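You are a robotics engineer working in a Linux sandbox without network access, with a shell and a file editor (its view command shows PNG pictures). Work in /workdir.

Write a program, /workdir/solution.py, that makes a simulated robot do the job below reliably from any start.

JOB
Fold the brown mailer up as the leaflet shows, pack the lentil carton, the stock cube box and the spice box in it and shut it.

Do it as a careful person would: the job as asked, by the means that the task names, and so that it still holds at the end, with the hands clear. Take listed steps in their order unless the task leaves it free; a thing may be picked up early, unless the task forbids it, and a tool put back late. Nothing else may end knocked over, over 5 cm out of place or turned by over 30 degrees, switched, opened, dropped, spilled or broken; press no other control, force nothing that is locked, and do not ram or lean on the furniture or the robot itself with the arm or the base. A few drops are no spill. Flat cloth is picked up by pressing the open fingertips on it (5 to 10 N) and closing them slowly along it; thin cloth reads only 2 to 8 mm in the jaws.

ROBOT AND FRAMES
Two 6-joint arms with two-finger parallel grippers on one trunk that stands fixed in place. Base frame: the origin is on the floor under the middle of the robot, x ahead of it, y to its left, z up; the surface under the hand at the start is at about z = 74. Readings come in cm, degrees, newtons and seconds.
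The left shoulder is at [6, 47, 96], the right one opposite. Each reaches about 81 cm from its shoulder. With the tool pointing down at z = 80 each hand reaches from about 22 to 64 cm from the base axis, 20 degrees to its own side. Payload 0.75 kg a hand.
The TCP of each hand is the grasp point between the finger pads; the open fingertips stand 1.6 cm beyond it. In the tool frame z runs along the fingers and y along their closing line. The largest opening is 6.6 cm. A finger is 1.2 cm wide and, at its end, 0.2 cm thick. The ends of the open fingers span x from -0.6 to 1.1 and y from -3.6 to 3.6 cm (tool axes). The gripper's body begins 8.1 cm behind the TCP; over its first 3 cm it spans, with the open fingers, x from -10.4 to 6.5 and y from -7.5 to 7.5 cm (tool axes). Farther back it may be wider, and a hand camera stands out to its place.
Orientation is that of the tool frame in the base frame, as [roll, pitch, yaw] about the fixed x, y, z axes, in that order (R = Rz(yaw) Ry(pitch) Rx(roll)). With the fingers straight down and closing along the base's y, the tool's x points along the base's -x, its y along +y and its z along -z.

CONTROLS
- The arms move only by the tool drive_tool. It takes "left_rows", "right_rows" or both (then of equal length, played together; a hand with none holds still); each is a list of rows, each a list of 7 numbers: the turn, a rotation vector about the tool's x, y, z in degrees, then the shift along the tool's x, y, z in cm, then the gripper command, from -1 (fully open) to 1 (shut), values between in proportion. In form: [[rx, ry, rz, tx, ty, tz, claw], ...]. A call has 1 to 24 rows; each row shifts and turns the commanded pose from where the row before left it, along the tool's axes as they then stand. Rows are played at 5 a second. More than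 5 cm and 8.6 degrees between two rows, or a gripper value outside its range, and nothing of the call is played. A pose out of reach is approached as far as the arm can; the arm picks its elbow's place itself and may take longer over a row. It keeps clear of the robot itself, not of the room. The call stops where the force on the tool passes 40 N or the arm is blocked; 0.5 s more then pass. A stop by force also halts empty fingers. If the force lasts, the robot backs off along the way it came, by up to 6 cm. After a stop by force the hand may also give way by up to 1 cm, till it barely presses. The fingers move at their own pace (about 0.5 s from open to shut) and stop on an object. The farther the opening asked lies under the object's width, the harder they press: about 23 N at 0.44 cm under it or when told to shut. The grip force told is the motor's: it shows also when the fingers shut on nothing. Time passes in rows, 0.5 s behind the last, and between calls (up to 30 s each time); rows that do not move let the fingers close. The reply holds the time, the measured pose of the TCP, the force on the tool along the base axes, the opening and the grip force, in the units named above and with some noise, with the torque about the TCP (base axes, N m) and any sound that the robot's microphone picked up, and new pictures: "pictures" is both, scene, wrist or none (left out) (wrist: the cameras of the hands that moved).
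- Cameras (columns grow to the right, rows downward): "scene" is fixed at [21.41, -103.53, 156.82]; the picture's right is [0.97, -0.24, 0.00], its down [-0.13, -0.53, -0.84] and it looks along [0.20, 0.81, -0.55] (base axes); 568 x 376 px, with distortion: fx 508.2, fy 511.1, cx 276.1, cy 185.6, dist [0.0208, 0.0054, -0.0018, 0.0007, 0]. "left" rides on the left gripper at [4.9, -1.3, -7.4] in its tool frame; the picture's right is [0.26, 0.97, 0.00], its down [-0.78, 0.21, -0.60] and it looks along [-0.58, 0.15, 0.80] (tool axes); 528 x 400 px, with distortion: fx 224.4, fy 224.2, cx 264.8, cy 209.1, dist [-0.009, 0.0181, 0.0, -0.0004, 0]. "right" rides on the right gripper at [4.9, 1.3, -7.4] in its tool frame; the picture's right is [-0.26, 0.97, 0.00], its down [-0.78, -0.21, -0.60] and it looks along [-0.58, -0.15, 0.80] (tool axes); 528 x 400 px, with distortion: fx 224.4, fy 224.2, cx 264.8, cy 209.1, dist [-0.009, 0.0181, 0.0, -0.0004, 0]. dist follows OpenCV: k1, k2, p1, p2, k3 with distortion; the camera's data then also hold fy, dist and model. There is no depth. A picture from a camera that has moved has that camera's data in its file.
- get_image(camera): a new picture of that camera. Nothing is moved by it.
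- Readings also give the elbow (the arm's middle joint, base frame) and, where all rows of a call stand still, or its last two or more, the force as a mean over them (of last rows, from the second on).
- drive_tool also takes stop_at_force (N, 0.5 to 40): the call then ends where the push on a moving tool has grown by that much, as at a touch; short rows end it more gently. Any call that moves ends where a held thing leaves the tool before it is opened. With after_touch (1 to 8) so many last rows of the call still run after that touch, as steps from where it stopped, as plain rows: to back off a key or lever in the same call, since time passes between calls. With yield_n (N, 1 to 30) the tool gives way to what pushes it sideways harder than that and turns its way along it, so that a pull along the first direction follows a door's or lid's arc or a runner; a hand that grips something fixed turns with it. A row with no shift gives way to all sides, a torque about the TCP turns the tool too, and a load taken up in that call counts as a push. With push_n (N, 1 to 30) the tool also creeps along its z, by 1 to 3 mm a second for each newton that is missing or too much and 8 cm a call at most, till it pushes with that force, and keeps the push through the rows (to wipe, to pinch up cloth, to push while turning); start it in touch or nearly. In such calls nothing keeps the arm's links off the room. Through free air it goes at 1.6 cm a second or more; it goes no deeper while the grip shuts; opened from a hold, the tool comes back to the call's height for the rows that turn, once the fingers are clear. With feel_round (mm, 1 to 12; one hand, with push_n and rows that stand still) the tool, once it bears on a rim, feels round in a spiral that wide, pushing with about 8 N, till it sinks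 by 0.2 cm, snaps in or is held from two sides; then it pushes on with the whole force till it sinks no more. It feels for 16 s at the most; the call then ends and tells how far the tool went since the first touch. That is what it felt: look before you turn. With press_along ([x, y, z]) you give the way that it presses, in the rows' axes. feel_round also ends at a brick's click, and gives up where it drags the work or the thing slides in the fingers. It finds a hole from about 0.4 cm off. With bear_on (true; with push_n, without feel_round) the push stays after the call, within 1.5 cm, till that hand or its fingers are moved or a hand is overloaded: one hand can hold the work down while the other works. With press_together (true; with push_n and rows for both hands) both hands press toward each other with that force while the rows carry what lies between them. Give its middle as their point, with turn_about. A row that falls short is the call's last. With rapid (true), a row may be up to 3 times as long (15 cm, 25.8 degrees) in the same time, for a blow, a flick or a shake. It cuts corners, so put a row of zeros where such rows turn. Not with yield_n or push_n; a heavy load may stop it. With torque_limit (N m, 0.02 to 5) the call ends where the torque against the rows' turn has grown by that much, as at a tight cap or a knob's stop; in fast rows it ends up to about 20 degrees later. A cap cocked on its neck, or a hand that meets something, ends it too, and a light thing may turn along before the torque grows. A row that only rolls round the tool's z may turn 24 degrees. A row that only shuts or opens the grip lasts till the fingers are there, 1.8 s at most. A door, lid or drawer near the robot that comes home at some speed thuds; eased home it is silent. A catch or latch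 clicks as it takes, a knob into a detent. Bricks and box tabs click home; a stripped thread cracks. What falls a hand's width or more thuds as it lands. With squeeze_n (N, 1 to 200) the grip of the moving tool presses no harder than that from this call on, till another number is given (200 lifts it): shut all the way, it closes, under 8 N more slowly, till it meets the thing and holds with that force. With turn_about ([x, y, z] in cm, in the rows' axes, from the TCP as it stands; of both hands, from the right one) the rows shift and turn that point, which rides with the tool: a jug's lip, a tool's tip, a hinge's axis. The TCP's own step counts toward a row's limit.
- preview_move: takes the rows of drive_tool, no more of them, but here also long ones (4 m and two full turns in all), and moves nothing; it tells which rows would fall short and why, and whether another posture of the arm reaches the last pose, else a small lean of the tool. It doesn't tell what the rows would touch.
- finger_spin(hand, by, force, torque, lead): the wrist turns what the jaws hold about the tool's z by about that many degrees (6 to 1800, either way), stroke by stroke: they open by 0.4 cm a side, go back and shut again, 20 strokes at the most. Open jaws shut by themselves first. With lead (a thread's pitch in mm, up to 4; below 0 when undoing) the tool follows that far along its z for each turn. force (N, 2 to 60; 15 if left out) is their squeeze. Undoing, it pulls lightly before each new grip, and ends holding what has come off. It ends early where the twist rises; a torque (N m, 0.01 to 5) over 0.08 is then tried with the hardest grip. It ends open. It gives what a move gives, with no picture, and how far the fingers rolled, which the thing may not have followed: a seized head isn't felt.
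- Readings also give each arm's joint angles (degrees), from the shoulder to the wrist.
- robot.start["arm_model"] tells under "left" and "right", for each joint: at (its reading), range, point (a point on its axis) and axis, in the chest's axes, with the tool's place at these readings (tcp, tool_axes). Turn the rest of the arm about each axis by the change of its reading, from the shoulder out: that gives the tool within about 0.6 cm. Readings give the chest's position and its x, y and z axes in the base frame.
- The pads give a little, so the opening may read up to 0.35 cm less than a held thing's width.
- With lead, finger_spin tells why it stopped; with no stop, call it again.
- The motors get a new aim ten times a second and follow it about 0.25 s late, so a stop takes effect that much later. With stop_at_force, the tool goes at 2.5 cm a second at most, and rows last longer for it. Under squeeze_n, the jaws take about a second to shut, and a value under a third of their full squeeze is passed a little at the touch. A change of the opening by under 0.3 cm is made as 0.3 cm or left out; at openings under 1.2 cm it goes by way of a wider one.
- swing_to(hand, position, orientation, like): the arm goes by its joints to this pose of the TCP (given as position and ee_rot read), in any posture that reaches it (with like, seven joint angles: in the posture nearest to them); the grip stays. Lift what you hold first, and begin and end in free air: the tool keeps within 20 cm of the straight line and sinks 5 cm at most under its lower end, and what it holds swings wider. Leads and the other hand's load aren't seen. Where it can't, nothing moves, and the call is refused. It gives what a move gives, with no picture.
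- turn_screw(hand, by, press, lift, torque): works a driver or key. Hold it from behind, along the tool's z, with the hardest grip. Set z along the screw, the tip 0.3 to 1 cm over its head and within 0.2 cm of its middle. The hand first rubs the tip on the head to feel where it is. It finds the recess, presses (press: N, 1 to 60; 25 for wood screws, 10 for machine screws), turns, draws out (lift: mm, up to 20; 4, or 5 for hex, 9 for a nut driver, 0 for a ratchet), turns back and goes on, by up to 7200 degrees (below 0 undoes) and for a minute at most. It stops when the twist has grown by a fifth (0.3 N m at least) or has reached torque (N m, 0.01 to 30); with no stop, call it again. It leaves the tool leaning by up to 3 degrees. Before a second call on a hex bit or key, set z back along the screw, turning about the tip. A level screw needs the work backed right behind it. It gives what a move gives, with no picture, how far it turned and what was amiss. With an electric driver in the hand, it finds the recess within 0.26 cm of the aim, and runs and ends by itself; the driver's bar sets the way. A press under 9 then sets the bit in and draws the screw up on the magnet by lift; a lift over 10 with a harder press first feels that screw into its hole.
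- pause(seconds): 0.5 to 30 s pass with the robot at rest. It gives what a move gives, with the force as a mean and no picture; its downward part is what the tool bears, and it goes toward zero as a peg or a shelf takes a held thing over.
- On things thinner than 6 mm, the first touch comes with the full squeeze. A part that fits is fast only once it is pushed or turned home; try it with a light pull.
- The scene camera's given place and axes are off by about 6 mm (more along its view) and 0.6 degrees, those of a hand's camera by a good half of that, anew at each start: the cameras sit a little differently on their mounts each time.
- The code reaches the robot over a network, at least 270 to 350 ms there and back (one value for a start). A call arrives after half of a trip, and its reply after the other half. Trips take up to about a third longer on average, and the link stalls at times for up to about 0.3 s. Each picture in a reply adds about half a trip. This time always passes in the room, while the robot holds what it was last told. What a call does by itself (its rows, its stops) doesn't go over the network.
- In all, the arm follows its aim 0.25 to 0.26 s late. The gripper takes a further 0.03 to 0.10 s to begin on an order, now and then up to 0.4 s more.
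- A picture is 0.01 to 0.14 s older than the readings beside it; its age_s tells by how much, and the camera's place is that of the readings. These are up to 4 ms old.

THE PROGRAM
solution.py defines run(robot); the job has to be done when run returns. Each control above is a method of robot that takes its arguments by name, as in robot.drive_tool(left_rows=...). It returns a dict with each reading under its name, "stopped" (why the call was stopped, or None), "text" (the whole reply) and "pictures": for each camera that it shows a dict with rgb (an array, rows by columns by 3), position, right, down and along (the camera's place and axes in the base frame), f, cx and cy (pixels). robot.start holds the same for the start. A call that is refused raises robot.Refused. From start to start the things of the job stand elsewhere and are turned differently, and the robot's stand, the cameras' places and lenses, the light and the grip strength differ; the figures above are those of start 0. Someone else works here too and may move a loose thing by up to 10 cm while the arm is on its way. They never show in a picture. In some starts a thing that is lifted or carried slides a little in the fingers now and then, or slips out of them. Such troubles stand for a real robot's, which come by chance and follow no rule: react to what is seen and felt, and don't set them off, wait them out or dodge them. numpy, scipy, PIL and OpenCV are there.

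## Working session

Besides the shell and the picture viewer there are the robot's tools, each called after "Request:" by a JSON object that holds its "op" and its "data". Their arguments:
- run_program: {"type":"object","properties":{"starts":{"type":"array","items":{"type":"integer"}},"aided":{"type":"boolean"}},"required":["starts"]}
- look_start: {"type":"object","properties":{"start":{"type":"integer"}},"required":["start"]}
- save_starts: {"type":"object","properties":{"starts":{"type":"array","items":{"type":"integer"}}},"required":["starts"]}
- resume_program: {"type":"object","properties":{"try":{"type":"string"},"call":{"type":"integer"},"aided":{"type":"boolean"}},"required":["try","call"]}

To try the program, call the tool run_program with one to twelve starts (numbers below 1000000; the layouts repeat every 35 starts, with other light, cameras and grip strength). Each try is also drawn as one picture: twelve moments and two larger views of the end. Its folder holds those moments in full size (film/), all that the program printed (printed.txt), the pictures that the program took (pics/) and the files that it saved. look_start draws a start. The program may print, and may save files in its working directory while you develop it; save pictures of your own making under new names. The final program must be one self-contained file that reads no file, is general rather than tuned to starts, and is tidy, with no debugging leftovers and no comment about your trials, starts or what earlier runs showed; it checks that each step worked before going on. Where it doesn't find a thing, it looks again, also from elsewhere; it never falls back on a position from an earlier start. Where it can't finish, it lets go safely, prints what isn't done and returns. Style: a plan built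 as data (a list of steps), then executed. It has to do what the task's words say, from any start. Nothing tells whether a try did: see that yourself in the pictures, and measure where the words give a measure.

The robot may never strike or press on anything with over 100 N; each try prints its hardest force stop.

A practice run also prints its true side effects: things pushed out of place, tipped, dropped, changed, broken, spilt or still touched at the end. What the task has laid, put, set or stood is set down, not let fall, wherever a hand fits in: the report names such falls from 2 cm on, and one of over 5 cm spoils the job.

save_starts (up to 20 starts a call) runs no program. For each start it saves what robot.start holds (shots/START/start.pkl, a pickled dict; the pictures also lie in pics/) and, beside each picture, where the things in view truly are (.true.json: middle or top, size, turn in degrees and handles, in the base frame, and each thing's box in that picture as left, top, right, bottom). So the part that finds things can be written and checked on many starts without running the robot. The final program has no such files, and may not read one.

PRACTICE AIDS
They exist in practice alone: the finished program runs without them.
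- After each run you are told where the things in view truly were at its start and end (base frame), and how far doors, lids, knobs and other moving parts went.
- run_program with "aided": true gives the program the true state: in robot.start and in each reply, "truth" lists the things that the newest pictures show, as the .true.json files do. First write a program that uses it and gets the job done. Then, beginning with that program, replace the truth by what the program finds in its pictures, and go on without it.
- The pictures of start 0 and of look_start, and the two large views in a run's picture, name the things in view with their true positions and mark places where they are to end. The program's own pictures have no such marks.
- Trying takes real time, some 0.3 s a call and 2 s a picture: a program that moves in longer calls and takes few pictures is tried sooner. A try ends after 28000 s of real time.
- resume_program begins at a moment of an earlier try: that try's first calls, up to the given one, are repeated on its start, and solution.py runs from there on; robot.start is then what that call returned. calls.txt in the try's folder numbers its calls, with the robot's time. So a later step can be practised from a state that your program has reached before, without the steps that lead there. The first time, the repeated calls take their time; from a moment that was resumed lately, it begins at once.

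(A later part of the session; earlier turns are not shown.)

```bash
cd /workdir && cat src/j_fold.py src/k_plan.py
```

```text
# ---------------------------------------------------------------- folding
#
# Folded card springs back by about two fifths, so each crease is bent well past the angle it is to keep.

def on_panel(name, point, **angles):
    """Where a point of the right half of the flat blank is, with the creases bent so."""
    return panel_frames({key.replace("_", " "): angle for key, angle in angles.items()})[name].out(point)


def press_floor(hand, spot, axes, opening, force):
    """Holds the mailer down with the fingertips on its floor."""
    hand.go(hand.at((spot[0], -12, 10), axes, opening), hand.at((*spot, 8), axes), hand.at((*spot, 1.1), axes),
            settle=0.15)
    hand.go(hand.at((*spot, 0.45), axes, pace=0.3), hand.at((*spot, 0.45), axes, push=-force * Z))


def lift_off(hand, *then):
    hand.go(hand.here(), hand.here(1.5 * Z), *then)


def leave_floor(hand):
    lift_off(hand, hand.here(8 * Z), hand.here((0, -14, 12)))


def over_rim(hand, z, **more):
    """A goal for the shut fingers over the hand's own side wall."""
    return hand.at((-3, -8.8, z), (90, 37, 0), 0, **more)


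def press_rim(hand, force):
    """The way onto the rim of the side wall, ending with that push."""
    return [over_rim(hand, 9), over_rim(hand, 7.2), over_rim(hand, 5.9, pace=0.3), over_rim(hand, 5.9, push=-force * Z)]


def leave_rim(hand):
    return [hand.here(), hand.here(1.5 * Z, pace=0.5), hand.here((-2, -10, 7))]


def drag_blank(cell, place, x, opening):
    """Slides the blank there under the fingertips of both hands."""
    start, target = cell.box, on_table(*place)

    def path(*heights, frame=start, **more):
        return lambda hand: [hand.at((x, -12, z), (90, 20, 0), opening, frame=frame, **more) for z in heights]
    both(cell, path(7, 4, 1), settle=0.15)
    both(cell, path(0.45, pace=0.3))
    both(cell, lambda hand: path(*[0.45] * 4)(hand) + path(*[0.45] * 3, frame=target, pace=0.8)(hand), push_n=3)
    cell.box = target
    both(cell, path(4, 11, frame=target))


def lift_edge(cell, name, x, y, rock):
    """Presses the card with one fingertip, hooks its edge with the other and rocks back, to bend the edge up."""
    hand, span = cell.hands[name], 6.2

    def outer(inward, z, lean, **more):
        return hand.at((x, y + inward, z), (90, lean, 90), span, finger=-Y, **more)

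    def inner(inward, z, lean, opening=span, **more):
        return hand.at((x, y + inward + span, z), (90, lean, 90), span, finger=Y, **more)._replace(opening=opening)

    hand.swing(outer(-0.9, 12, 2))
    hand.go(outer(-0.9, 6, 2), outer(-0.9, 1, 1), inner(-0.9, 0.9, 0), settle=0.15)
    hand.go(inner(-0.9, 0.3, 0, pace=0.3), inner(-0.9, 0.3, 0, push=-9 * Z))
    card = hand.finger_height(Y)
    hand.go(inner(-0.9, card + 0.2, 0, pace=0.3), outer(-0.9, card - 0.1, 5, pace=0.3),
            outer(-0.9, card - 0.3, 5, push=-9 * Z))
    table = hand.finger_height(-Y)
    tilt = np.clip(np.degrees((card - table) / span) + 0.4, 0.5, 5)
    z, press = card + 0.08, 2 * Y - 24 * Z
    hand.go(outer(-0.9, table + 0.05, tilt + 1.5, push=-Z), outer(0.2, table + 0.05, tilt + 1.5, pace=0.25, push=-Z),
            inner(0.2, z, tilt, pace=0.2, push=-Z), inner(0.2, z, tilt, push=-24 * Z), inner(0.2, z, tilt, push=press))
    hand.go(inner(0.2, z, tilt, 0, push=press), squeeze_n=7.5)
    if hand.arm.width > span - 0.7:
        hand.go(inner(0.2, z, -4, 0, pace=2, push=press), inner(0.2, z + 0.1, -rock, 0, pace=2, push=press - 3 * Z))
    opening = min(WIDEST, hand.arm.width + 0.6)
    hand.go(hand.here(opening=opening), hand.here(0.5 * Z, opening, 0.5), squeeze_n=200)
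    hand.go(hand.here((0, -0.6, 1.5), WIDEST, 0.5), inner(-0.5, 7, 0, WIDEST), inner(-0.5, 12, 0, WIDEST))


def raise_wall(cell, name, wall, skew, hold):
    """Takes a wall by its lifted ear and swings it over, while the other hand holds the floor down."""
    hand, s, top = cell.hands[name], 1 if wall == "back" else -1, 158
    ear = f"right {wall} ear"

    def grip(angle):
        slant = np.interp(angle, (10, 60), (skew, 28))
        bend = np.interp(angle, (0, 10, 85, 100, 160), (50, 50, 0, -3, -42))
        held = Frame((s * 8.9, -10.4, CARD / 2), tool_axes((-s * sind(slant), cosd(slant), 0), (-s, 0, 0)))
        return panel_frames({wall: angle, ear: bend})[ear] @ held

    def swung(angle, peak=0, opening=0, pace=1.2):
        bending = max(0, angle - max(0, 0.55 * (max(angle, peak) - 12))) / 7.2
        inward = np.interp(angle, (0, 20, 70, 90, 120, 160), (0, 4, 6, 10, 12, 4))
        push = bending * vec(-s * sind(angle), 0, cosd(angle)) - inward * vec(s * cosd(angle), 0, sind(angle))
        return hand.at(grip(angle).p, grip(angle).R, opening, pace, push)

    def under(y, z, opening=4, pace=2.5):
        return hand.at((s * 8.9, y, z), grip(0).R, opening, pace, finger=-Z)

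    press_floor(hand.other, *hold, 22)
    hand.go(hand.at((0, -26, 16), (60, 0, 0)))
    hand.swing(hand.at((s * 6, -21, 14), grip(0).R), wrist=-1)
    hand.go(under(-16.6, 6), under(-16.6, 1.5), under(-16, 0.8, pace=0.4), settle=0.15)
    hand.go(under(-11, 0.8, pace=0.7), under(-10.8, 0.9, 3, 0.1), under(-10.6, 0.9, 2, 0.1), under(-10.4, 0.9, 1, 0.1),
            swung(0, opening=1, pace=0.3), settle=0.2)
    hand.go(swung(0), squeeze_n=200)
    if hand.arm.width < 0.08:
        raise Failed(f"the {wall} ear is not between the fingers")
    hand.go(*map(swung, np.linspace(9, 98, 10)), carrying=True)
    lift_off(hand.other, hand.other.at((-2 - s, -7, 7), (80, 25, 0)), hand.other.at((-4, -24, 11), (90, 15, 0)))
    hand.go(*map(swung, np.linspace(104, top, 10)), carrying=True)
    hand.go(*[swung(angle, top, pace=1.5) for angle in np.linspace(top, 85, 8)[1:]], swung(85)._replace(push=0 * Z))
    hand.go(hand.here(opening=3))
    hand.go(hand.here(back=9), hand.here((0, -4, 4), back=9))


def fold_ears(cell, name):
    """Sweeps this side's ears in with the shut fingers."""
    hand, top = cell.hands[name], 166
    press_floor(hand.other, (-1.5, -4), (90, 20, 0), 3.6, 14)
    for wall, s, headings in (("back", 1, (100, 88, 72, 64)), ("front", -1, (85, 90, 102, 114))):
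        ear, first = f"right {wall} ear", cell.angles.get(f"{name} {wall} ear", 0)

        def behind(angle, gap=0.3, out=4.0, pace=2.5):
            spot = panel_frames({wall: cell.angles[wall], ear: angle})[ear].out((s * 8.5, -9.5 - out, -gap))
            return hand.at(spot, (np.interp(angle, (0, 90, 140, 170), headings), 54, 0), 0, pace)
        if first < 70:
            start = behind(first - 5, 1.6, 7) if first < 40 else behind(first, 3)
            hand.go(hand.at((0, -21, 12), (90, 45, 0), 0), start._replace(tip=Frame(6 * Z) @ start.tip), start,
                    behind(first - 5, 1.3), *[behind(angle, pace=1) for angle in np.linspace(first - 5, top, 9)])
            hand.go(*[behind(angle, pace=1.5) for angle in np.linspace(top, 60, 5)],
                    behind(55, 1.5), hand.at((s * 3, -17, 9), (90, 45, 0)))
    hand.go(hand.at((0, -21, 12), (90, 45, 0)))
    leave_floor(hand.other)


def square_walls(cell):
    """Pushes the front and back walls upright, where the ears' friction on the floor keeps them."""
    hand = cell.hands["left"]
    press_floor(hand.other, (-1.8, -4.5), (90, 18, -90), 0, 16)
    axes = (75, 45, 0)
    hand.go(hand.at((-9, -16, 12), axes, 0), hand.at((-10, -8, 8), axes), hand.at((-9, -7.5, 4.5), axes),
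            hand.at((-5.9, -7.5, 4.5), axes, pace=0.5), hand.at((-8, -7.5, 4.5), axes, pace=0.3),
            hand.at((-9, -16, 10), axes))
    axes = (100, 50, 0)
    hand.go(hand.at((12, -19, 11), axes), hand.at((12, -11.5, 11), axes), hand.at((5.6, -11.5, 11), axes, pace=0.5),
            hand.at((9.5, -11.5, 11), axes, pace=0.3), hand.at((10, -19, 11), axes), hand.at((-1, -22, 13), (90, 45, 0)))
    leave_floor(hand.other)


def roll_side(cell, name):
    """Lifts the side, rolls it over the ears and presses its tabs into the floor."""
    hand, holder, x = cell.hands[name], cell.hands[name].other, -3.3
    rim_stands = cell.angles.get(holder.name + " outer", 0) > 80

    def scoop(y, z, pace=2.5):
        return hand.at((0, y, z), (90, 55, 90), 5, pace, finger=-Z)

    def raised(outer, inner):
        return scoop(*on_panel("right inner", (0, -19.92, -0.1), right_outer=outer, right_top=inner,
                               right_inner=inner)[1:], pace=1)

    def lead(y, z, opening, pace=2.5, lean=55, push=(0, 0, 0)):
        axes = rot_y(-np.interp(lean, (28, 48), (13, 0))) @ posture(90, lean, 90)
        return hand.at((x, y, z), axes, opening, pace, push, finger=Y)

    def astride(y, z, lean=0):
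        return lead(y, z, (y + 10) / cosd(lean), 1, lean)

    if rim_stands:
        holder.go(*press_rim(holder, 20))
    else:
        press_floor(holder, (-1.8, -4.5), (90, 18, -90), 0, 16)
    hand.swing(hand.at((-1, -22, 14), (90, 45, 90)))
    hand.go(scoop(-23.5, 7), scoop(-23.5, 1.8), scoop(-23, 0.75, 0.4), settle=0.15)
    hand.go(scoop(-20, 0.75, 0.6), raised(10, 12), raised(22, 12), raised(40, 12), raised(64, 16), raised(40, 11),
            scoop(-22, 5.5), scoop(-23, 7))
    hand.go(lead(-23, 6.5, 0), lead(-19, 6, 0), lead(-14.5, 7, 0, 1), lead(-11.5, 7.6, 0, 0.8), lead(-10.6, 7.8, 1.5, 0.8))
    hand.go(lead(-9.4, 7.9, 2.5, 0.5), lead(-8.4, 7.6, 3, 0.5), lead(-7.9, 6.6, 3.7, 0.4),
            lead(-7.9, 5.6, 3.7, 0.3, push=-8 * Z))
    hand.go(*[astride(*spot) for spot in ((-7.9, 5.6, 55), (-7.5, 5.2, 48), (-7, 4.8, 40), (-6.5, 4.4, 30),
                                          (-6, 3.9, 20), (-5.7, 3.3, 10), (-5.6, 2.7))])
    hand.go(*[astride(*spot) for spot in ((-5.8, 2.1), (-6.1, 1.5), (-6.5, 1.1), (-6.9, 1), (-7.3, 1), (-7.7, 1.2),
                                          (-8.1, 1.4), (-8.5, 1.7), (-8.9, 2))])
    hand.go(hand.here(opening=0), squeeze_n=12)
    hand.go(hand.here(-0.7 * Z, 0, 0.15, -15 * Z))
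    hand.go(hand.here())
    hand.go(hand.here(opening=1.5), squeeze_n=200)
    hand.go(hand.here(6.5 * Z), hand.at((-3.5, -16, 10), (90, 35, 90)), hand.at((-3.5, -18, 13), (90, 35, 0)))
    if rim_stands:
        holder.go(*leave_rim(holder))
    else:
        leave_floor(holder)


def seat_sides(cell):
    both(cell, lambda hand: press_rim(hand, 22))
    both(cell, leave_rim)


def slide_box(cell, place):
    """Slides the open box there with the fingertips on its rims, or on the side that still lies flat."""
    def contact(hand, height, pace=2.5, push=0):
        if cell.angles.get(hand.name + " outer", 0) > 80:
            return over_rim(hand, 5.8 + height, pace=pace, push=-push * Z)
        return hand.at((-3, -13, 0.4 + height), (90, 30, 0), 0, pace, -push * Z)
    both(cell, lambda hand: [contact(hand, 4), contact(hand, 1.2)], settle=0.2)
    both(cell, lambda hand: [contact(hand, 0, 0.3), contact(hand, 0, push=4)])
    cell.box = on_table(*place)
    both(cell, lambda hand: [contact(hand, 0, 0.8, 4)])
    both(cell, leave_rim)


def bend_flap(cell):
    """Takes the tuck flap by its faces and creases it toward the inside."""
    hand, top = cell.hands["right"], 116
    held = Frame((26.18, -4.6, CARD / 2), tool_axes((-cosd(63), sind(63), 0), (sind(63), cosd(63), 0)))

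    def bent(lid, flap, opening=0, back=0, **more):
        pose = panel_frames({"back": 90, "lid": lid, "flap": flap})["flap"] @ held @ Frame(-back * Z)
        return hand.at(pose.p, pose.R, opening, **more)

    lid, flap = cell.angles["back"] + cell.angles.get("lid", 0) - 90, cell.angles.get("flap", 0)
    hand.other.go(*press_rim(hand.other, 12))
    hand.swing(bent(lid, flap, back=8))
    hand.go(bent(lid, flap, 5, back=8), bent(lid, flap, 5))
    hand.go(bent(lid, flap))
    if hand.arm.width < 0.08:
        raise Failed("the flap is not between the fingers")
    hand.go(*[bent(min(angle / 3, 3), angle, pace=1.5, push=1.2 * X) for angle in np.linspace(flap, top, 9)[1:]])
    hand.go(*[bent(2, angle, pace=1.5) for angle in np.linspace(top, 62, 5)[1:]])
    hand.go(bent(2, 62, 3))
    hand.go(bent(2, 62, 3, back=6), hand.here((-3, -8, 0), back=6))
    hand.other.go(*leave_rim(hand.other))


def fold_wing(cell, name):
    """Sweeps a wing of the lid in, while the other hand holds the box down by the goods in it."""
    hand, holder, top = cell.hands[name], cell.hands[name].other, 166
    lid = cell.angles["back"] + cell.angles["lid"] - 90

    def behind(angle, gap=0.3, out=3.4, load=1.0, pace=2.5):
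        force = load * 11 / out
        wing = panel_frames({"back": 90, "lid": lid + 1.83 * force * cosd(angle), "right wing": angle})["right wing"]
        axes = (np.interp(angle, (0, 90, 140, 170), (105, 88, 72, 62)), 54, 0)
        return hand.at(wing.out((16.1, -8.72 - out, -gap)), axes, 0, pace, force * wing.R[:, 2])

    way = [holder.at((-7, -14, 13), (30, 25, 180), 0), holder.at((-4, -2, 9), PACKING), holder.at((-0.5, -1.2, 4), PACKING)]
    holder.swing(way[0])
    holder.go(*way, holder.at((-0.3, -1.2, 2.8), PACKING), settle=0.15)
    holder.go(holder.at((-0.3, -1.2, 2.25), PACKING, pace=0.3), holder.at((-0.3, -1.2, 2.25), PACKING, push=-14 * Z))
    first = cell.angles.get(name + " wing", 0)
    hand.swing(hand.at((2, -22, 15), (100, 54, 0)))
    hand.go(hand.at((4, -21, 13), (100, 54, 0), 0), behind(first, 2.2, 7.4 if first < 45 else 3.4, 0),
            behind(first, 2, load=0), behind(first, load=0, pace=1),
            *[behind(angle, pace=1) for angle in np.linspace(first + 12, top, 10)])
    hand.go(*[behind(angle, load=max(0, (angle - 95) / (top - 95)), pace=1.5) for angle in np.linspace(top, 80, 5)],
            behind(70, 1.5, load=0), hand.at((0, -18, 12), (90, 45, 0)), hand.at((-3, -22, 14), (90, 30, 0)))
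    lift_off(holder, *reversed(way), holder.at((-8, -19, 15), (30, 25, 180)))


def shut_lid(cell):
    """Pinches the flap toward the lid, brings the lid down with the flap inside the front wall and presses it home."""
    hand, y, lean = cell.hands["right"], -1.0, 58
    lid, rest = cell.angles["back"] + cell.angles["lid"] - 90, cell.angles["flap"]

    def pinch(lid, flap, on_flap=3.0, on_lid=3.0, gap=0.0, off=0.0, push=(0, 0), pace=2.5):
        frames = panel_frames({"back": 90, "lid": lid, "flap": flap})
        a = frames["flap"].out((23.18 + on_flap, y, -CARD / 2 - off))
        b = frames["lid"].out((23.18 - on_lid, y, -CARD / 2 - gap))
        axes = rot_y(-np.degrees(np.arctan2(b[2] - a[2], b[0] - a[0]))) @ posture(90, lean, 180)
        return hand.at((a + b) / 2 + 0.5 * axes[:, 0], axes, min(WIDEST, np.linalg.norm(b - a)), pace,
                       frames["lid"].R @ (-push[0], 0, push[1]))

    def bend(flap, on_lid, gap):
        force = 0.072 * max(0, flap - rest)
        return pinch(lid + force * (11.48 * cosd(flap) + 4.3) / 1.8, flap, 4.3, on_lid, gap,
                     push=(force * sind(flap), force * cosd(flap)), pace=0.7)

    def on_lid(angle, opening, tilt, gap=0.15, pace=0.5, push=(0, 0, 0)):
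        axes = rot_y(-tilt) @ posture(90, lean, 180)
        return hand.at(on_panel("lid", (20.18, y, -gap), back=90, lid=angle) + 0.5 * axes[:, 0], axes, opening, pace, push,
                       finger=X)

    hand.swing(hand.at((3, -12, 24), (90, lean, 180)))
    start = pinch(lid, rest, 4.3, 0, 1.2, 1)
    hand.go(start._replace(tip=Frame(3 * Z) @ start.tip), start)
    hand.go(bend(rest, 0.3, 1.2), bend(75, 1, 1.3), bend(88, 1.8, 1.3), bend(100, 2.4, 1), bend(114, 3, 0.4))
    hand.go(*[pinch(angle, 114, push=(3, 1.2), pace=1) for angle in (lid + 8, 20, 28) if angle > lid],
            *[pinch(angle, 114, push=(force, 1.5), pace=0.8) for angle, force in ((36, 2.5), (44, 2), (52, 1.5), (58, 1.5))],
            *[pinch(angle, flap, push=(1.5, 1.8), pace=0.5) for angle, flap in ((63, 114), (68, 113), (72, 111))])
    hand.go(on_lid(74, 4.4, 36), on_lid(77, 5, 32), on_lid(80, 5.6, 28), on_lid(87, 6, 22), on_lid(90, 6, 22, push=-4 * Z))
    hand.go(on_lid(90, 6, 22, 1, 0.4), on_lid(90, 6, 22, 6, 2.5), hand.at((-3, -16, 17), (90, lean, 180)))


# ---------------------------------------------------------------- the plan

class Step(NamedTuple):
    """What to do, and how to tell that it worked."""
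    words: str
    action: Callable
    arguments: tuple
    check: Callable
    tries: int = 3


def folded(**ranges):
    """A check that these creases stand at angles within (least, usual, most)."""
    ranges = {name.replace("_", " "): angles for name, angles in ranges.items()}

    def check(cell):
        look(cell, {name: usual for name, (_, usual, _) in ranges.items()})
        return all(least <= cell.angles[name] <= most for name, (least, _, most) in ranges.items())
    return check


def placed(place, distance=1.3, angle=3):
    def check(cell):
        look(cell)
        return near(cell.box, on_table(*place), distance, angle)
    return check


def goods_steps(words, action, check, goods):
    return [Step(words.format(good.name), action, (good,), lambda cell, good=good: check(cell, good), 4) for good in goods]


FIRST_PLACE, SECOND_PLACE, THIRD_PLACE, PACKING_PLACE = (33.8, 1.5, 14), (42, 4, 2), (41.5, 10.5, 0), (38.5, 1, 0)
LIFTED, STANDING, TURNED_IN, SQUARE = (10, 16, 40), (65, 79, 100), (65, 90, 120), (82, 90, 98)

PLAN = [
    Step("find the blank", survey, (), is_surveyed),
    *goods_steps("set the {} aside", set_aside, is_aside, GOODS),
    Step("slide the blank between the hands", drag_blank, (FIRST_PLACE, 3, WIDEST), placed(FIRST_PLACE), 5),
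    Step("lift the right side's edge", lift_edge, ("right", 0, -21.97, 42), folded(right_inner=LIFTED), 5),
    Step("lift the right front ear", lift_edge, ("right", -8.6, -15.03, 40), folded(right_front_ear=LIFTED), 5),
    Step("lift the left side's edge", lift_edge, ("left", 0, -21.97, 42), folded(left_inner=LIFTED), 5),
    Step("lift the left back ear", lift_edge, ("left", 8.6, -15.03, 37), folded(left_back_ear=LIFTED), 5),
    Step("raise the back wall", raise_wall, ("left", "back", 28, ((-3, 0), (70, 35, 0), 5)),
         folded(back=STANDING, lid=(-15, 0, 15), left_back_ear=(-40, 0, 40), right_back_ear=(-40, -10, 40))),
    Step("slide the blank outward", drag_blank, (SECOND_PLACE, -2.5, 5), placed(SECOND_PLACE), 5),
    Step("raise the front wall", raise_wall, ("right", "front", 5, ((-1.2, -1), (82, 20, 0), 3.6)),
         folded(front=STANDING, left_front_ear=(-40, -5, 40), right_front_ear=(-40, 0, 40))),
    Step("fold the right ears in", fold_ears, ("right",), folded(right_front_ear=TURNED_IN, right_back_ear=TURNED_IN)),
    Step("fold the left ears in", fold_ears, ("left",), folded(left_front_ear=TURNED_IN, left_back_ear=TURNED_IN)),
    Step("push the walls upright", square_walls, (), folded(front=SQUARE, back=SQUARE)),
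    Step("roll the left side in", roll_side, ("left",), folded(left_outer=SQUARE, left_top=(50, 88, 120), left_inner=(60, 92, 130))),
    Step("slide the box to the left", slide_box, (THIRD_PLACE,), placed(THIRD_PLACE, 1.5, 4), 4),
    Step("roll the right side in", roll_side, ("right",), folded(right_outer=SQUARE, right_top=(50, 88, 120), right_inner=(60, 92, 130))),
    Step("press the sides home", seat_sides, (), folded(left_outer=SQUARE, right_outer=SQUARE)),
    Step("slide the box between the hands", slide_box, (PACKING_PLACE,), placed(PACKING_PLACE), 4),
    *goods_steps("pack the {}", pack, is_packed, (LENTILS, STOCK)),
    Step("make room between them", make_gap, (), has_gap),
    *goods_steps("pack the {}", pack, is_packed, (SPICE,)),
    Step("crease the tuck flap", bend_flap, (), folded(flap=(48, 60, 80), lid=(-15, 1, 20))),
    Step("fold the left wing in", fold_wing, ("left",), folded(left_wing=(86, 94, 110))),
    Step("fold the right wing in", fold_wing, ("right",), folded(right_wing=(86, 94, 110))),
    Step("shut the lid", shut_lid, (), folded(lid=(85, 90, 96), flap=(75, 90, 105))),
]


def back_off(cell):
    """Lets go of the card and draws both hands back into free air."""
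    for hand in cell.hands.values():
        for path in (lambda: [hand.here(opening=min(WIDEST, hand.arm.width + 1.2))],
                     lambda: [hand.here(0.5 * Z, pace=0.5), hand.here(0.5 * Z, back=7)],
                     lambda: [hand.here((0, -4, max(0, TABLE + 13 - cell.planned_tip(hand.name).p[2])))]):
            try:
                hand.go(*path(), squeeze_n=200)
            except (Failed, cell.robot.Refused):
                continue


def carry_out(cell, step):
    """Does a step till its check passes; returns what was amiss if it never does."""
    trouble = None
    for _ in range(step.tries):
        try:
            step.action(cell, *step.arguments)
        except (Failed, cell.robot.Refused) as error:
            trouble = str(error)
            back_off(cell)
        try:
            if step.check(cell):
                return None
            trouble = trouble or "it does not look right"
        except (Failed, cell.robot.Refused) as error:
            trouble = str(error)
    return trouble


def run(robot):
    cell = Cell(robot)
    for number, step in enumerate(PLAN):
        trouble = carry_out(cell, step)
        if trouble:
            print(f"Could not {step.words}: {trouble}.")
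            print("Not done: " + "; ".join(left.words for left in PLAN[number:]) + ".")
            return
    print("The mailer is folded, packed and shut.")
```

```bash
cd /workdir && cat src/g_track.py src/i_goods.py src/dev.py
```

```text
# ---------------------------------------------------------------- following the mailer as it is folded

RIMS = {name: np.concatenate([np.linspace([*a, CARD / 2], [*b, CARD / 2], 1 + int(np.hypot(*np.subtract(b, a)) / 3),
                                          endpoint=False) for a, b in zip(panel[3], np.roll(panel[3], -1, axis=0))])
        for name, panel in PANELS.items()}
RIM_ENDS = np.cumsum([len(rim) for rim in RIMS.values()])[:-1]


def mailer_rims(box, angles):
    frames = panel_frames(angles)
    return box.out(np.concatenate([frames[name].out(rim) for name, rim in RIMS.items()]))


def mailer_mask(picture, rims, shrink=1):
    """The pixels that the mailer covers, in the picture shrunk by that factor."""
    mask = np.zeros(picture.grey[::shrink, ::shrink].shape, np.uint8)
    for rim in np.split(np.round(16 / shrink * picture.project(rims)).astype(np.int32), RIM_ENDS):
        cv2.fillPoly(mask, [rim], 1, shift=4)
    return mask


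def rough_fit(pictures, box, angles, doubts):
    """Climbs to the place and angles that cover most brown; very doubtful angles are tried over their whole range."""
    names = list(doubts)
    spread = np.r_[2.0, 2.0, 6.0, [doubts[name] for name in names]]
    start = np.r_[0.0, 0.0, 0.0, [angles.get(name, 0.0) for name in names]]

    browns = [picture.brown[::2, ::2] * (2 * np.linalg.norm(picture.frame.p - box.p) / picture.focal[0]) ** 2
              for picture in pictures]

    def score(x):
        rims = mailer_rims(box.shifted(*x[:3]), {**angles, **dict(zip(names, x[3:]))})
        fit = sum(brown[mailer_mask(picture, rims, 2) > 0].sum() for picture, brown in zip(pictures, browns))
        return fit - 1.5 * np.minimum(((x - start) / spread) ** 2, 3).sum()

    best, x = score(start), start
    for scale in (2, 1, 1, 0.5, 0.25):
        for _ in range(5):
            before = best
            for index, step in enumerate(scale * np.r_[1.5, 1.5, 4, np.full(len(names), 6)]):
                values = [x[index] - step, x[index] + step]
                if spread[index] >= 25 and scale >= 1:
                    values = np.arange(-10, 111, 8)
                elif index >= 3 and scale > 1:
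                    values = []
                for value in values:
                    trial = np.r_[x[:index], value, x[index + 1:]]
                    result = score(trial)
                    if result > best:
                        best, x = result, trial
            if best < before + 2:
                break
    return box.shifted(*x[:3]), {**angles, **dict(zip(names, x[3:]))}


def fine_fit(pictures, box, angles, expected, doubts):
    """Fits the place and the angles to the edges against the background; also tells what share of them fits."""
    names = list(doubts)
    count = 3 + len(names)
    wobble = [[0.12] * 3 + [0.35] * 3 if picture.hand else [0.05] * 3 + [0.04] * 3 for picture in pictures]
    spread = np.concatenate([[1.0, 1.0, 3.0], [doubts[name] for name in names], *wobble])
    prior = np.zeros(len(spread))
    prior[3:count] = [expected.get(name, 0.0) for name in names]
    x = np.zeros(len(spread))
    x[3:count] = [angles.get(name, 0.0) for name in names]
    cameras = [picture.frame for picture in pictures]

    def unpack(x):
        return box.shifted(*x[:3]), {**angles, **dict(zip(names, x[3:count]))}, [
            camera.nudged(six) for camera, six in zip(cameras, x[count:].reshape(-1, 6))]

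    def gaps(x):
        place, folds, frames = unpack(x)
        panels, result = panel_frames(folds), []
        for picture, frame, (owners, flat, seen, normal, _) in zip(pictures, frames, edges):
            points = flat.copy()
            for name in set(owners):
                points[owners == name] = panels[name].out(flat[owners == name])
            result.append(((picture.project(place.out(points), frame) - seen) * normal).sum(axis=1))
        return np.concatenate(result)

    for reach in (4.0, 2.5, 2.0):
        place, folds, frames = unpack(x)
        edges, scale = [], []
        for picture, frame in zip(pictures, frames):
            size = 3 if picture.hand else 1
            edges.append(measure_skyline(picture, place, folds, reach * size, frame))
            scale += [0.3 * reach * size] * len(edges[-1][0])
        scale = np.array(scale)
        for _ in range(2):
            weight = 1 / (scale * (1 + (gaps(x) / scale) ** 2))
            x, information = least_squares(lambda x: np.r_[gaps(x) * weight, (x - prior) / spread], x, 1)
    place, folds, _ = unpack(x)
    return place, folds, (abs(gaps(x)) < scale).sum() / max(80, sum(edge[4] for edge in edges))


READY = [((-7, -21, 15), (75, 10, 0)), ((-3, -25, 11), (95, 30, 0)), ((-8, -13, 21), (30, 0, 0))]


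def make_ready(hand, number=0):
    """Takes a hand that is in free air to where its camera sees the mailer."""
    centre = on_table(np.clip(hand.cell.box.p[0], 32, 42), np.clip(hand.cell.box.p[1], -4, 8), 0)
    goal = hand.at(*READY[number], WIDEST, frame=centre)
    hand.swing(goal)
    if hand.arm.opening < WIDEST:
        hand.go(goal)


def look(cell, expected=None, hands=HANDS):
    """Finds the mailer's place and folds anew; the folds in `expected` have just been worked on."""
    angles = {**cell.angles, **(expected or {})}
    doubts = {name: 30 if name in (expected or {}) else 4 for name in angles}
    for number in range(len(READY)):
        for hand in hands:
            make_ready(cell.hands[hand], number)
        pictures = [cell.picture(camera) for camera in ("scene", *hands)]
        for x, y in ((0, 0), (7, 0), (-7, 0), (0, 7), (0, -7)):
            box, folds = rough_fit(pictures, cell.box.shifted(x, y, 0), angles, doubts)
            box, folds, share = fine_fit(pictures, box, folds, angles, doubts)
            if share > 0.5:
                cell.box, cell.angles = box, folds
                return pictures
    raise Failed("the mailer cannot be made out")


# ---------------------------------------------------------------- finding the goods

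class Good(NamedTuple):
    """A small box: its size and colour, the hand that takes it, where it waits and its y in the mailer."""
    name: str
    length: float
    width: float
    hues: tuple
    saturation: float
    hand: str
    aside: tuple
    slot: float


THICK = 1.8
LENTILS = Good("lentil carton", 9.0, 5.0, (14, 26), 0.22, "left", (50.5, 36.5, 8), 3.4)
STOCK = Good("stock cube box", 6.5, 4.5, (80, 150), 0.13, "left", (56, 28, 8), -3.65)
SPICE = Good("spice box", 5.5, 4.5, (-15, 13), 0.22, "right", (58.5, -22.5, 0), -0.25)
GOODS = (LENTILS, STOCK, SPICE)


def good_evidence(cell, picture, good):
    """1 where the picture has this good's colour, a little under 0 where it shows something else.

    In glare orange pales to the hue of card, so clear of the mailer that hue counts as well.
    """
    low, high = good.hues
    tinted = (picture.hue > low) & (picture.saturation > good.saturation) & (picture.free > 0)
    mailer = cv2.dilate(mailer_mask(picture, mailer_rims(cell.box, cell.angles)), np.ones((15, 15), np.uint8))
    pale = tinted & (picture.hue < high + 8) & (picture.rgb[..., 0] > 225) & (mailer == 0)
    evidence = np.where(tinted & (picture.hue < high) | pale, 1, -0.25 * picture.free)
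    return cv2.GaussianBlur(evidence.astype(np.float32), (0, 0), 1)


def fit_good(cell, picture, good, guess):
    """The good's place close to this one, and the share of its outline that has its colour."""
    evidence = good_evidence(cell, picture, good)
    corners = [(x * good.length / 2, y * good.width / 2, z) for x in (-1, 1) for y in (-1, 1) for z in (0, THICK)]

    def outline(x):
        return cv2.convexHull(np.round(16 * picture.project(guess.shifted(*x).out(corners))).astype(np.int32))

    def score(x):
        mask = cv2.fillConvexPoly(np.zeros(evidence.shape, np.uint8), outline(x), 1, shift=4)
        return cv2.mean(evidence, mask)[0] * cv2.countNonZero(mask) / area

    area = max(1, cv2.contourArea(outline((0, 0, 0))) / 256)
    starts = [climb(score, (0, 0, yaw), (1, 1, 10), (1,)) for yaw in (0, -45, 45, 90)]
    x, share = climb(score, max(starts, key=lambda start: start[1])[0], (1, 1, 8), (0.5, 0.25, 0.12, 0.06))
    place = guess.shifted(*x)
    return place.shifted(0, 0, -180 * np.round(place.yaw / 180)), share


def search_good(cell, picture, good):
    """The best match for the good anywhere on the free part of the table."""
    grid, pixels, shown = top_view(picture, TABLE + THICK / 2, 0.5)
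    evidence = picture.sample(good_evidence(cell, picture, good), pixels) * shown
    match = cv2.blur(evidence, (9, 9)) - 0.7 * cv2.blur(evidence, (29, 29))
    x, y = grid[..., 0], grid[..., 1]
    match[(x < 20) | (x > 68) | (y > 45) | (y < np.where(x < 48, -27, -40))] = -1
    return fit_good(cell, picture, good, on_table(*grid[np.unravel_index(match.argmax(), match.shape)][:2], 0))


SEARCH_POSES = [((38, -26, 22), (0, 0, 0)), ((28, -33, 22), (0, -15, 0)), ((28, -16, 22), (30, -5, 0))]


def find_good(cell, good):
    """Looks for the good with the scene camera, and then with its hand's camera from several places."""
    hand = cell.hands[good.hand]
    for pose in (None, *SEARCH_POSES):
        if pose:
            hand.swing(hand.at(*pose, frame=on_table(0, 0, 0)))
        place, share = search_good(cell, cell.picture(hand.name if pose else "scene"), good)
        if share > 0.35:
            cell.goods[good] = place
            return place
    raise Failed(f"the {good.name} is not to be seen")


# ---------------------------------------------------------------- moving the goods

GRIP = 14
PACKING = (0, 15, 180)
OVER_WALLS = 9.0


def hover(hand, axes, place, back, x=0.0, opening=None):
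    """The goal for taking a good that lies there, drawn back along the fingers."""
    return hand.at(vec(x, 0, 0.65) - back * posture(*axes)[:, 2], axes, opening, frame=place)


def take_good(cell, good, axes, low=0.0):
    """Comes down on the good, watching that it stays where it is, and grips it across its width."""
    hand, place = cell.hands[good.hand], cell.goods[good]
    hand.swing(hover(hand, axes, place, 12))
    for back in (7, 2.5):
        hand.go(hover(hand, axes, place, back, opening=WIDEST), settle=0.2)
        seen, share = fit_good(cell, cell.picture(hand.name), good, place)
        if share < 0.3 or np.linalg.norm(seen.p - place.p) > (3 if back > 3 else 1.5):
            raise Failed(f"the {good.name} is no longer where it was")
        place = cell.goods[good] = seen
    opening = min(WIDEST, good.width + 1.3)
    hand.go(hover(hand, axes, place, 2, opening=opening), settle=0.15)
    hand.go(hover(hand, axes, place.nudged([0, 0, low, 0, 0, 0]), 0)._replace(pace=0.7), settle=0.15)
    hand.go(hand.here(opening=0), squeeze_n=GRIP)
    if abs(hand.arm.width - good.width + 0.1) > 0.45:
        raise Failed(f"the {good.name} is not between the fingers")


def put_good(cell, good, axes, place, low=0.0, opening=1.2):
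    """Lowers the good till it rests there, lets go and lifts the fingers clear of it."""
    hand = cell.hands[good.hand]

    def over(height, **more):
        return hand.at((0, 0, 0.65 + low + height), axes, frame=place, **more)
    hand.go(over(2.3, pace=1.5), settle=0.12, carrying=True)
    hand.go(over(0.5, pace=0.6), over(-0.1, pace=0.3), carrying=True)
    hand.go(hand.here(opening=min(WIDEST, good.width + opening)), squeeze_n=200)
    cell.goods[good] = place
    hand.go(over(2.5, pace=1), over(OVER_WALLS))


def set_aside(cell, good):
    """Moves the good out of the room that the folding takes."""
    hand, aside = cell.hands[good.hand], on_table(*good.aside)
    place = find_good(cell, good)
    if near(place, aside, 2.0, 15):
        return

    def margin(choice):
        skew, lean = choice
        poses = [hover(hand, (heading, lean, 0), spot, back) for heading, spot in ((skew, place), (0, aside))
                 for back in (0, 7)]
        return min(20 - 0.1 * abs(lean - 14) - 0.7 * abs(skew), *(hand.arm.margin(pose.tip) for pose in poses))
    skew, lean = max(((skew, lean) for skew in (0, 15, -15) for lean in (0, 8, 15, 22, 30, 38, 44)), key=margin)
    if margin((skew, lean)) < 1:
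        raise Failed(f"the {good.name} is out of reach")
    take_good(cell, good, (skew, lean, 0))
    hand.go(hand.here(2.8 * Z, pace=1), hand.at((0, 0, 3.4), (0, lean, 0), frame=aside), carrying=True)
    put_good(cell, good, (0, lean, 0), aside)


def is_aside(cell, good):
    make_ready(cell.hands[good.hand])
    return near(find_good(cell, good), on_table(*good.aside), 2.5, 20)


def slot(cell, y):
    return cell.box @ Frame((0.4, y, CARD))


def look_inside(cell, hand, goods):
    """Where these goods lie in the mailer's frame, as the hand's camera sees them from above."""
    hand.go(hand.at((-1.5, 0, 11), PACKING, WIDEST))
    picture, places = cell.picture(hand.name), []
    for good in goods:
        place, share = fit_good(cell, picture, good, cell.goods[good])
        if share < 0.25:
            raise Failed(f"the {good.name} is not in its place in the mailer")
        cell.goods[good] = place
        places.append(cell.box.inverse() @ place)
    return places


def enter(hand, **more):
    """The way in over the mailer's side, clear of the lid."""
    return [hand.at((-1, y, OVER_WALLS + 0.6), PACKING, **more) for y in (-24, -10)]


def leave(hand):
    hand.go(*reversed(enter(hand)), hand.at((-5, -24, 15), PACKING))


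def pack(cell, good):
    """Lays the good on the mailer's floor; the last one goes into the gap between the others."""
    hand, y, low = cell.hands[good.hand], good.slot, 0.0
    if good is SPICE:
        left, right = (cell.box.into(cell.goods[other].p)[1] for other in (LENTILS, STOCK))
        y, low = (left - LENTILS.width / 2 + right + STOCK.width / 2) / 2, 0.35
    find_good(cell, good)
    take_good(cell, good, PACKING, low)
    outside, beside = enter(hand)
    hand.go(hand.here(2.8 * Z, pace=1), outside, beside, hand.at((-0.6, 0, OVER_WALLS), PACKING, frame=slot(cell, y)),
            carrying=True)
    put_good(cell, good, PACKING, slot(cell, y), low, 0.5 if good is SPICE else 0.9)
    look_inside(cell, hand, [good])
    leave(hand)


def make_gap(cell):
    """Opens the fingers between the two goods in the mailer, which slides them toward its sides."""
    hand = cell.hands["right"]
    hand.swing(hand.at((-5, -24, 15), PACKING))
    hand.go(*enter(hand))
    left, right = look_inside(cell, hand, (LENTILS, STOCK))
    middle = (left.p[1] - LENTILS.width / 2 + right.p[1] + STOCK.width / 2) / 2
    hand.go(hand.at((0.4, middle, 7), PACKING, 0), hand.at((0.4, middle, 3), PACKING), settle=0.15)
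    hand.go(hand.at((0.4, middle, 0.8), PACKING, pace=0.7))
    hand.go(*[hand.at((0.4, middle + share * (SPICE.slot - middle), 0.8), PACKING, share * 4.6)
              for share in np.linspace(0.2, 1, 9)])
    hand.go(hand.here(opening=3.6), hand.here(OVER_WALLS * Z))
    cell.goods.update({LENTILS: slot(cell, 5.1), STOCK: slot(cell, -5.35)})
    look_inside(cell, hand, (LENTILS, STOCK))
    leave(hand)


def has_gap(cell):
    left, right = (cell.box.inverse() @ cell.goods[good] for good in (LENTILS, STOCK))
    return left.p[1] - right.p[1] - (LENTILS.width + STOCK.width) / 2 > SPICE.width + 0.7


def is_packed(cell, good):
    """Whether the good lies on the floor, clear of where the wings and the flap come down."""
    corners = [(x * good.length / 2, y * good.width / 2, 0) for x in (-1, 1) for y in (-1, 1)]
    return (abs(cell.box.into(cell.goods[good].out(corners))[:, :2] - (0.4, 0)) < (5.6, 8.2)).all()


# ================= dev harness
import pickle, traceback, base64, zlib, io
np.set_printoptions(linewidth=200, suppress=True, precision=1)
LOG = []; LINES = []; STATE = None; FIRST = 0; LAST = 99; HOOK = None
LONG = {'front wall':'front','back wall':'back','lid':'lid','tuck flap':'flap'}; SHORT = {'front':'F','back':'B','lid':'lid','flap':'flap'}
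for _h in HANDS:
    for _a,_b,_c in (('front ear','fe','front ear'),('back ear','be','back ear'),('outer wall','o','outer'),('wall top','t','top'),('inner wall','i','inner'),('lid wing','w','wing')):
        SHORT[_h+' '+_c]=_h[0].upper()+_b; LONG[_h+' '+_a]=_h+' '+_c
def note(*a): LINES.append(' '.join(map(str,a)))
class Counted:
    def __init__(s,robot,n): s.r,s.n,s.start,s.Refused,s.T,s.tag=robot,n,robot.start,robot.Refused,{},''
    def __getattr__(s,k):
        f=getattr(s.r,k)
        def g(**a):
            try: r=f(**a)
            except s.Refused as e: s.n+=1; note('    refused',k,str(e)[:150]); raise
            s.n+=1; i=r['text'].find('heard:')
            if i>=0: note('    #',s.n,r['text'][i:i+60].split('\n')[0])
            if r.get('stopped'): note('    #',s.n,'STOP',r['stopped'][:110],[f.name+':'+str(f.lineno) for f in traceback.extract_stack()[-7:-1] if f.name not in('go','move','play','both')][-2:])
            s.T.update(truth_of(r))
            return r
        return g
def truth_of(reply): return {t['name']:t for t in reply.get('truth',[])}
def true_box(T):
    m=T.get('brown mailer')
    if not m: return None
    ys=[m['yaw']+90]
    for k,off in (('front wall',-90),('back wall',90),('left outer wall',0),('right outer wall',180)):
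        t=T.get('brown mailer '+k)
        if t and 'axis' in t: ys.append((np.degrees(np.arctan2(t['axis'][1],t['axis'][0]))+off-ys[0]+180)%360-180+ys[0])
    return on_table(*m['centre'][:2],np.mean(ys))
def true_angles(T): return {v:T['brown mailer '+k]['now'] for k,v in LONG.items() if 'brown mailer '+k in T}
_picture=Cell.picture
def picture(cell,camera,reply=None):
    r=reply or cell.take(cell.robot.get_image(camera=camera)); pic=_picture(cell,camera,r); d=dict(r['pictures'][camera])
    d['rgb']=cv2.imencode('.png',np.asarray(d['rgb'],np.uint8))[1]
    LOG.append(dict(n=cell.robot.n,tag=cell.robot.tag,by=traceback.extract_stack()[-2].name,cam=camera,data=d,frame=(pic.frame.p,pic.frame.R),box=cell.box and (cell.box.p,cell.box.R),truth=truth_of(r),angles=dict(cell.angles),
        gauge=(cell.gauge.p,cell.gauge.R) if hasattr(cell,'gauge') else None,tips={h:(a.tip.p,a.tip.R,a.width) for h,a in cell.arms.items()}))
    return pic
Cell.picture=picture
_look,_fine,_fit_good,_calibrate=look,fine_fit,fit_good,calibrate
SHARES=[]
def fine_fit(*a):
    r=_fine(*a); SHARES.append(round(float(r[2]),2)); return r
def calibrate(cell):
    cell.sizes=_calibrate(cell)
def look(cell,expected=None,**k):
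    cell.robot.T={}; SHARES.clear(); n=len(LOG)
    try: return _look(cell,expected,**k)
    finally:
        for l in LOG[n:]: l['expected']=expected or {}; l['result']=(cell.box.p,cell.box.R,dict(cell.angles))
        T=cell.robot.T; b=true_box(T); A=true_angles(T); s=f'  look {cell.box.p[:2]} {cell.box.yaw:.1f} q{SHARES}'
        if b is not None:
            if not hasattr(cell,'gauge') or cell.robot.tag.startswith('0'): cell.gauge=cell.box@b.inverse(); s+=f' gauge {cell.gauge.out(b.p)[:2]-b.p[:2]} {cell.gauge.yaw:.1f} {cell.sizes.round().astype(int)}'
            e=(cell.gauge@b).inverse()@cell.box; s+=f' err {e.p[:2]} {e.yaw:.1f}'+(f" TILT {T['brown mailer']['tilt']}" if T['brown mailer']['tilt'] else '')
        for n in SHORT:
            est=cell.angles.get(n,0)
            if n in (expected or {}) or abs(A.get(n,est)-est)>5: s+=f" {SHORT[n]}={est:.0f}"+(f"/{A[n]:.0f}" if n in A else '')
        note(s)
def fit_good(cell,picture,good,guess):
    p,share=_fit_good(cell,picture,good,guess); t=LOG[-1]['truth'].get(good.name); s=f'  {good.name[:5]} {(picture.hand or "scene")[0]} {p.p[:2]} {p.yaw:.0f} s{share:.2f}'
    if p.p[2]>TABLE+0.1: q=cell.box.inverse()@p; s+=f' in {q.p[:2]} {q.yaw:.0f}'
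    if t and hasattr(cell,'gauge'): e=(cell.gauge@on_table(*t['centre'][:2],t['yaw']+90)).inverse()@p; s+=f" err {e.p[:2]} {(e.yaw+90)%180-90:.0f}"+(f" TILT {t['tilt']} z{t['centre'][2]}" if t['tilt'] else '')
    note(s); return p,share
def show(cell,tag,cams=('scene',)):
    cell.robot.T={}; old,cell.robot.tag=cell.robot.tag,tag
    for c in cams: cell.picture(c)
    T=cell.robot.T; b=true_box(T); cell.robot.tag=old
    note(f'   [{tag}]',*((f'{(cell.box.inverse()@cell.gauge@b).p[:2]} {(cell.box.inverse()@cell.gauge@b).yaw:.1f} t{T["brown mailer"]["tilt"]}',) if b is not None else ()),*[f'{SHORT[n]}={a:.0f}' for n,a in true_angles(T).items() if abs(a-cell.angles.get(n,0))>3],
      '|',*[f"{h[0]} {cell.box.into(a.tip.p)} e{cell.box.R.T@(a.tip.p-cell.planned_tip(h).p)} w{a.width} F{a.force.round(0)}" for h,a in cell.arms.items() if a.tip.p[2]<86 or h in cams])
def checkpoint(cell,name):
    d={k:v for k,v in cell.__dict__.items() if k not in('robot','reply','hands','goods')}; d['goods']={g.name:p for g,p in cell.goods.items()}
    class P(pickle.Pickler):
        def persistent_id(s,o):
            if isinstance(o,(Frame,Arm)): return (type(o).__name__,o.__dict__)
    with open(f'state_{name}.pkl','wb') as f: P(f).dump((cell.robot.n,name,d))
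def restore(robot,blob):
    global FIRST
    class U(pickle.Unpickler):
        def persistent_load(s,p):
            o=object.__new__(globals()[p[0]]); o.__dict__.update(p[1]); return o
    n,FIRST,d=U(io.BytesIO(zlib.decompress(base64.b64decode(blob)))).load()
    cell=object.__new__(Cell); cell.__dict__.update(d); cell.robot=Counted(robot,n); cell.reply=robot.start; cell.take(robot.start)
    cell.hands={h:Hand(cell,h) for h in HANDS}; cell.goods={g:d['goods'][g.name] for g in GOODS if g.name in d['goods']}
    return cell
_back_off=back_off
def back_off(cell):
    import sys; note('  FAILED:',str(sys.exc_info()[1])[:100]); show(cell,'fail',('scene',*HANDS)); _back_off(cell)
_move=Cell.move; TRACE=set()
def move(cell,**k):
    _move(cell,**k); f=[f for f in traceback.extract_stack() if f.name in TRACE]
    if f: show(cell,f'{f[-1].name[:4]}{f[-1].lineno}',('scene',*[h for h in HANDS if h in k and 'cams' in TRACE]))
Cell.move=move
def run(robot):
    cell=restore(robot,STATE) if STATE else Cell(Counted(robot,0)); result='done'
    try:
        if HOOK: HOOK(cell)
        for number,step in enumerate(PLAN):
            if not FIRST<=number<=LAST: continue
            checkpoint(cell,number); cell.robot.tag=f'{number}'; note(f'{number} {step.words} #{cell.robot.n}')
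            trouble=carry_out(cell,step)
            if trouble: result=f'FAILED at {number} {step.words}: {trouble}'; break
        else: checkpoint(cell,LAST+1); note(f'end #{cell.robot.n}')
    except Exception: result='CRASH '+traceback.format_exc()[-900:]
    print(result); note(result)
    pickle.dump(LOG,open('log.pkl','wb')); open('dev.txt','w').write('\n'.join(LINES)+'\n')
```

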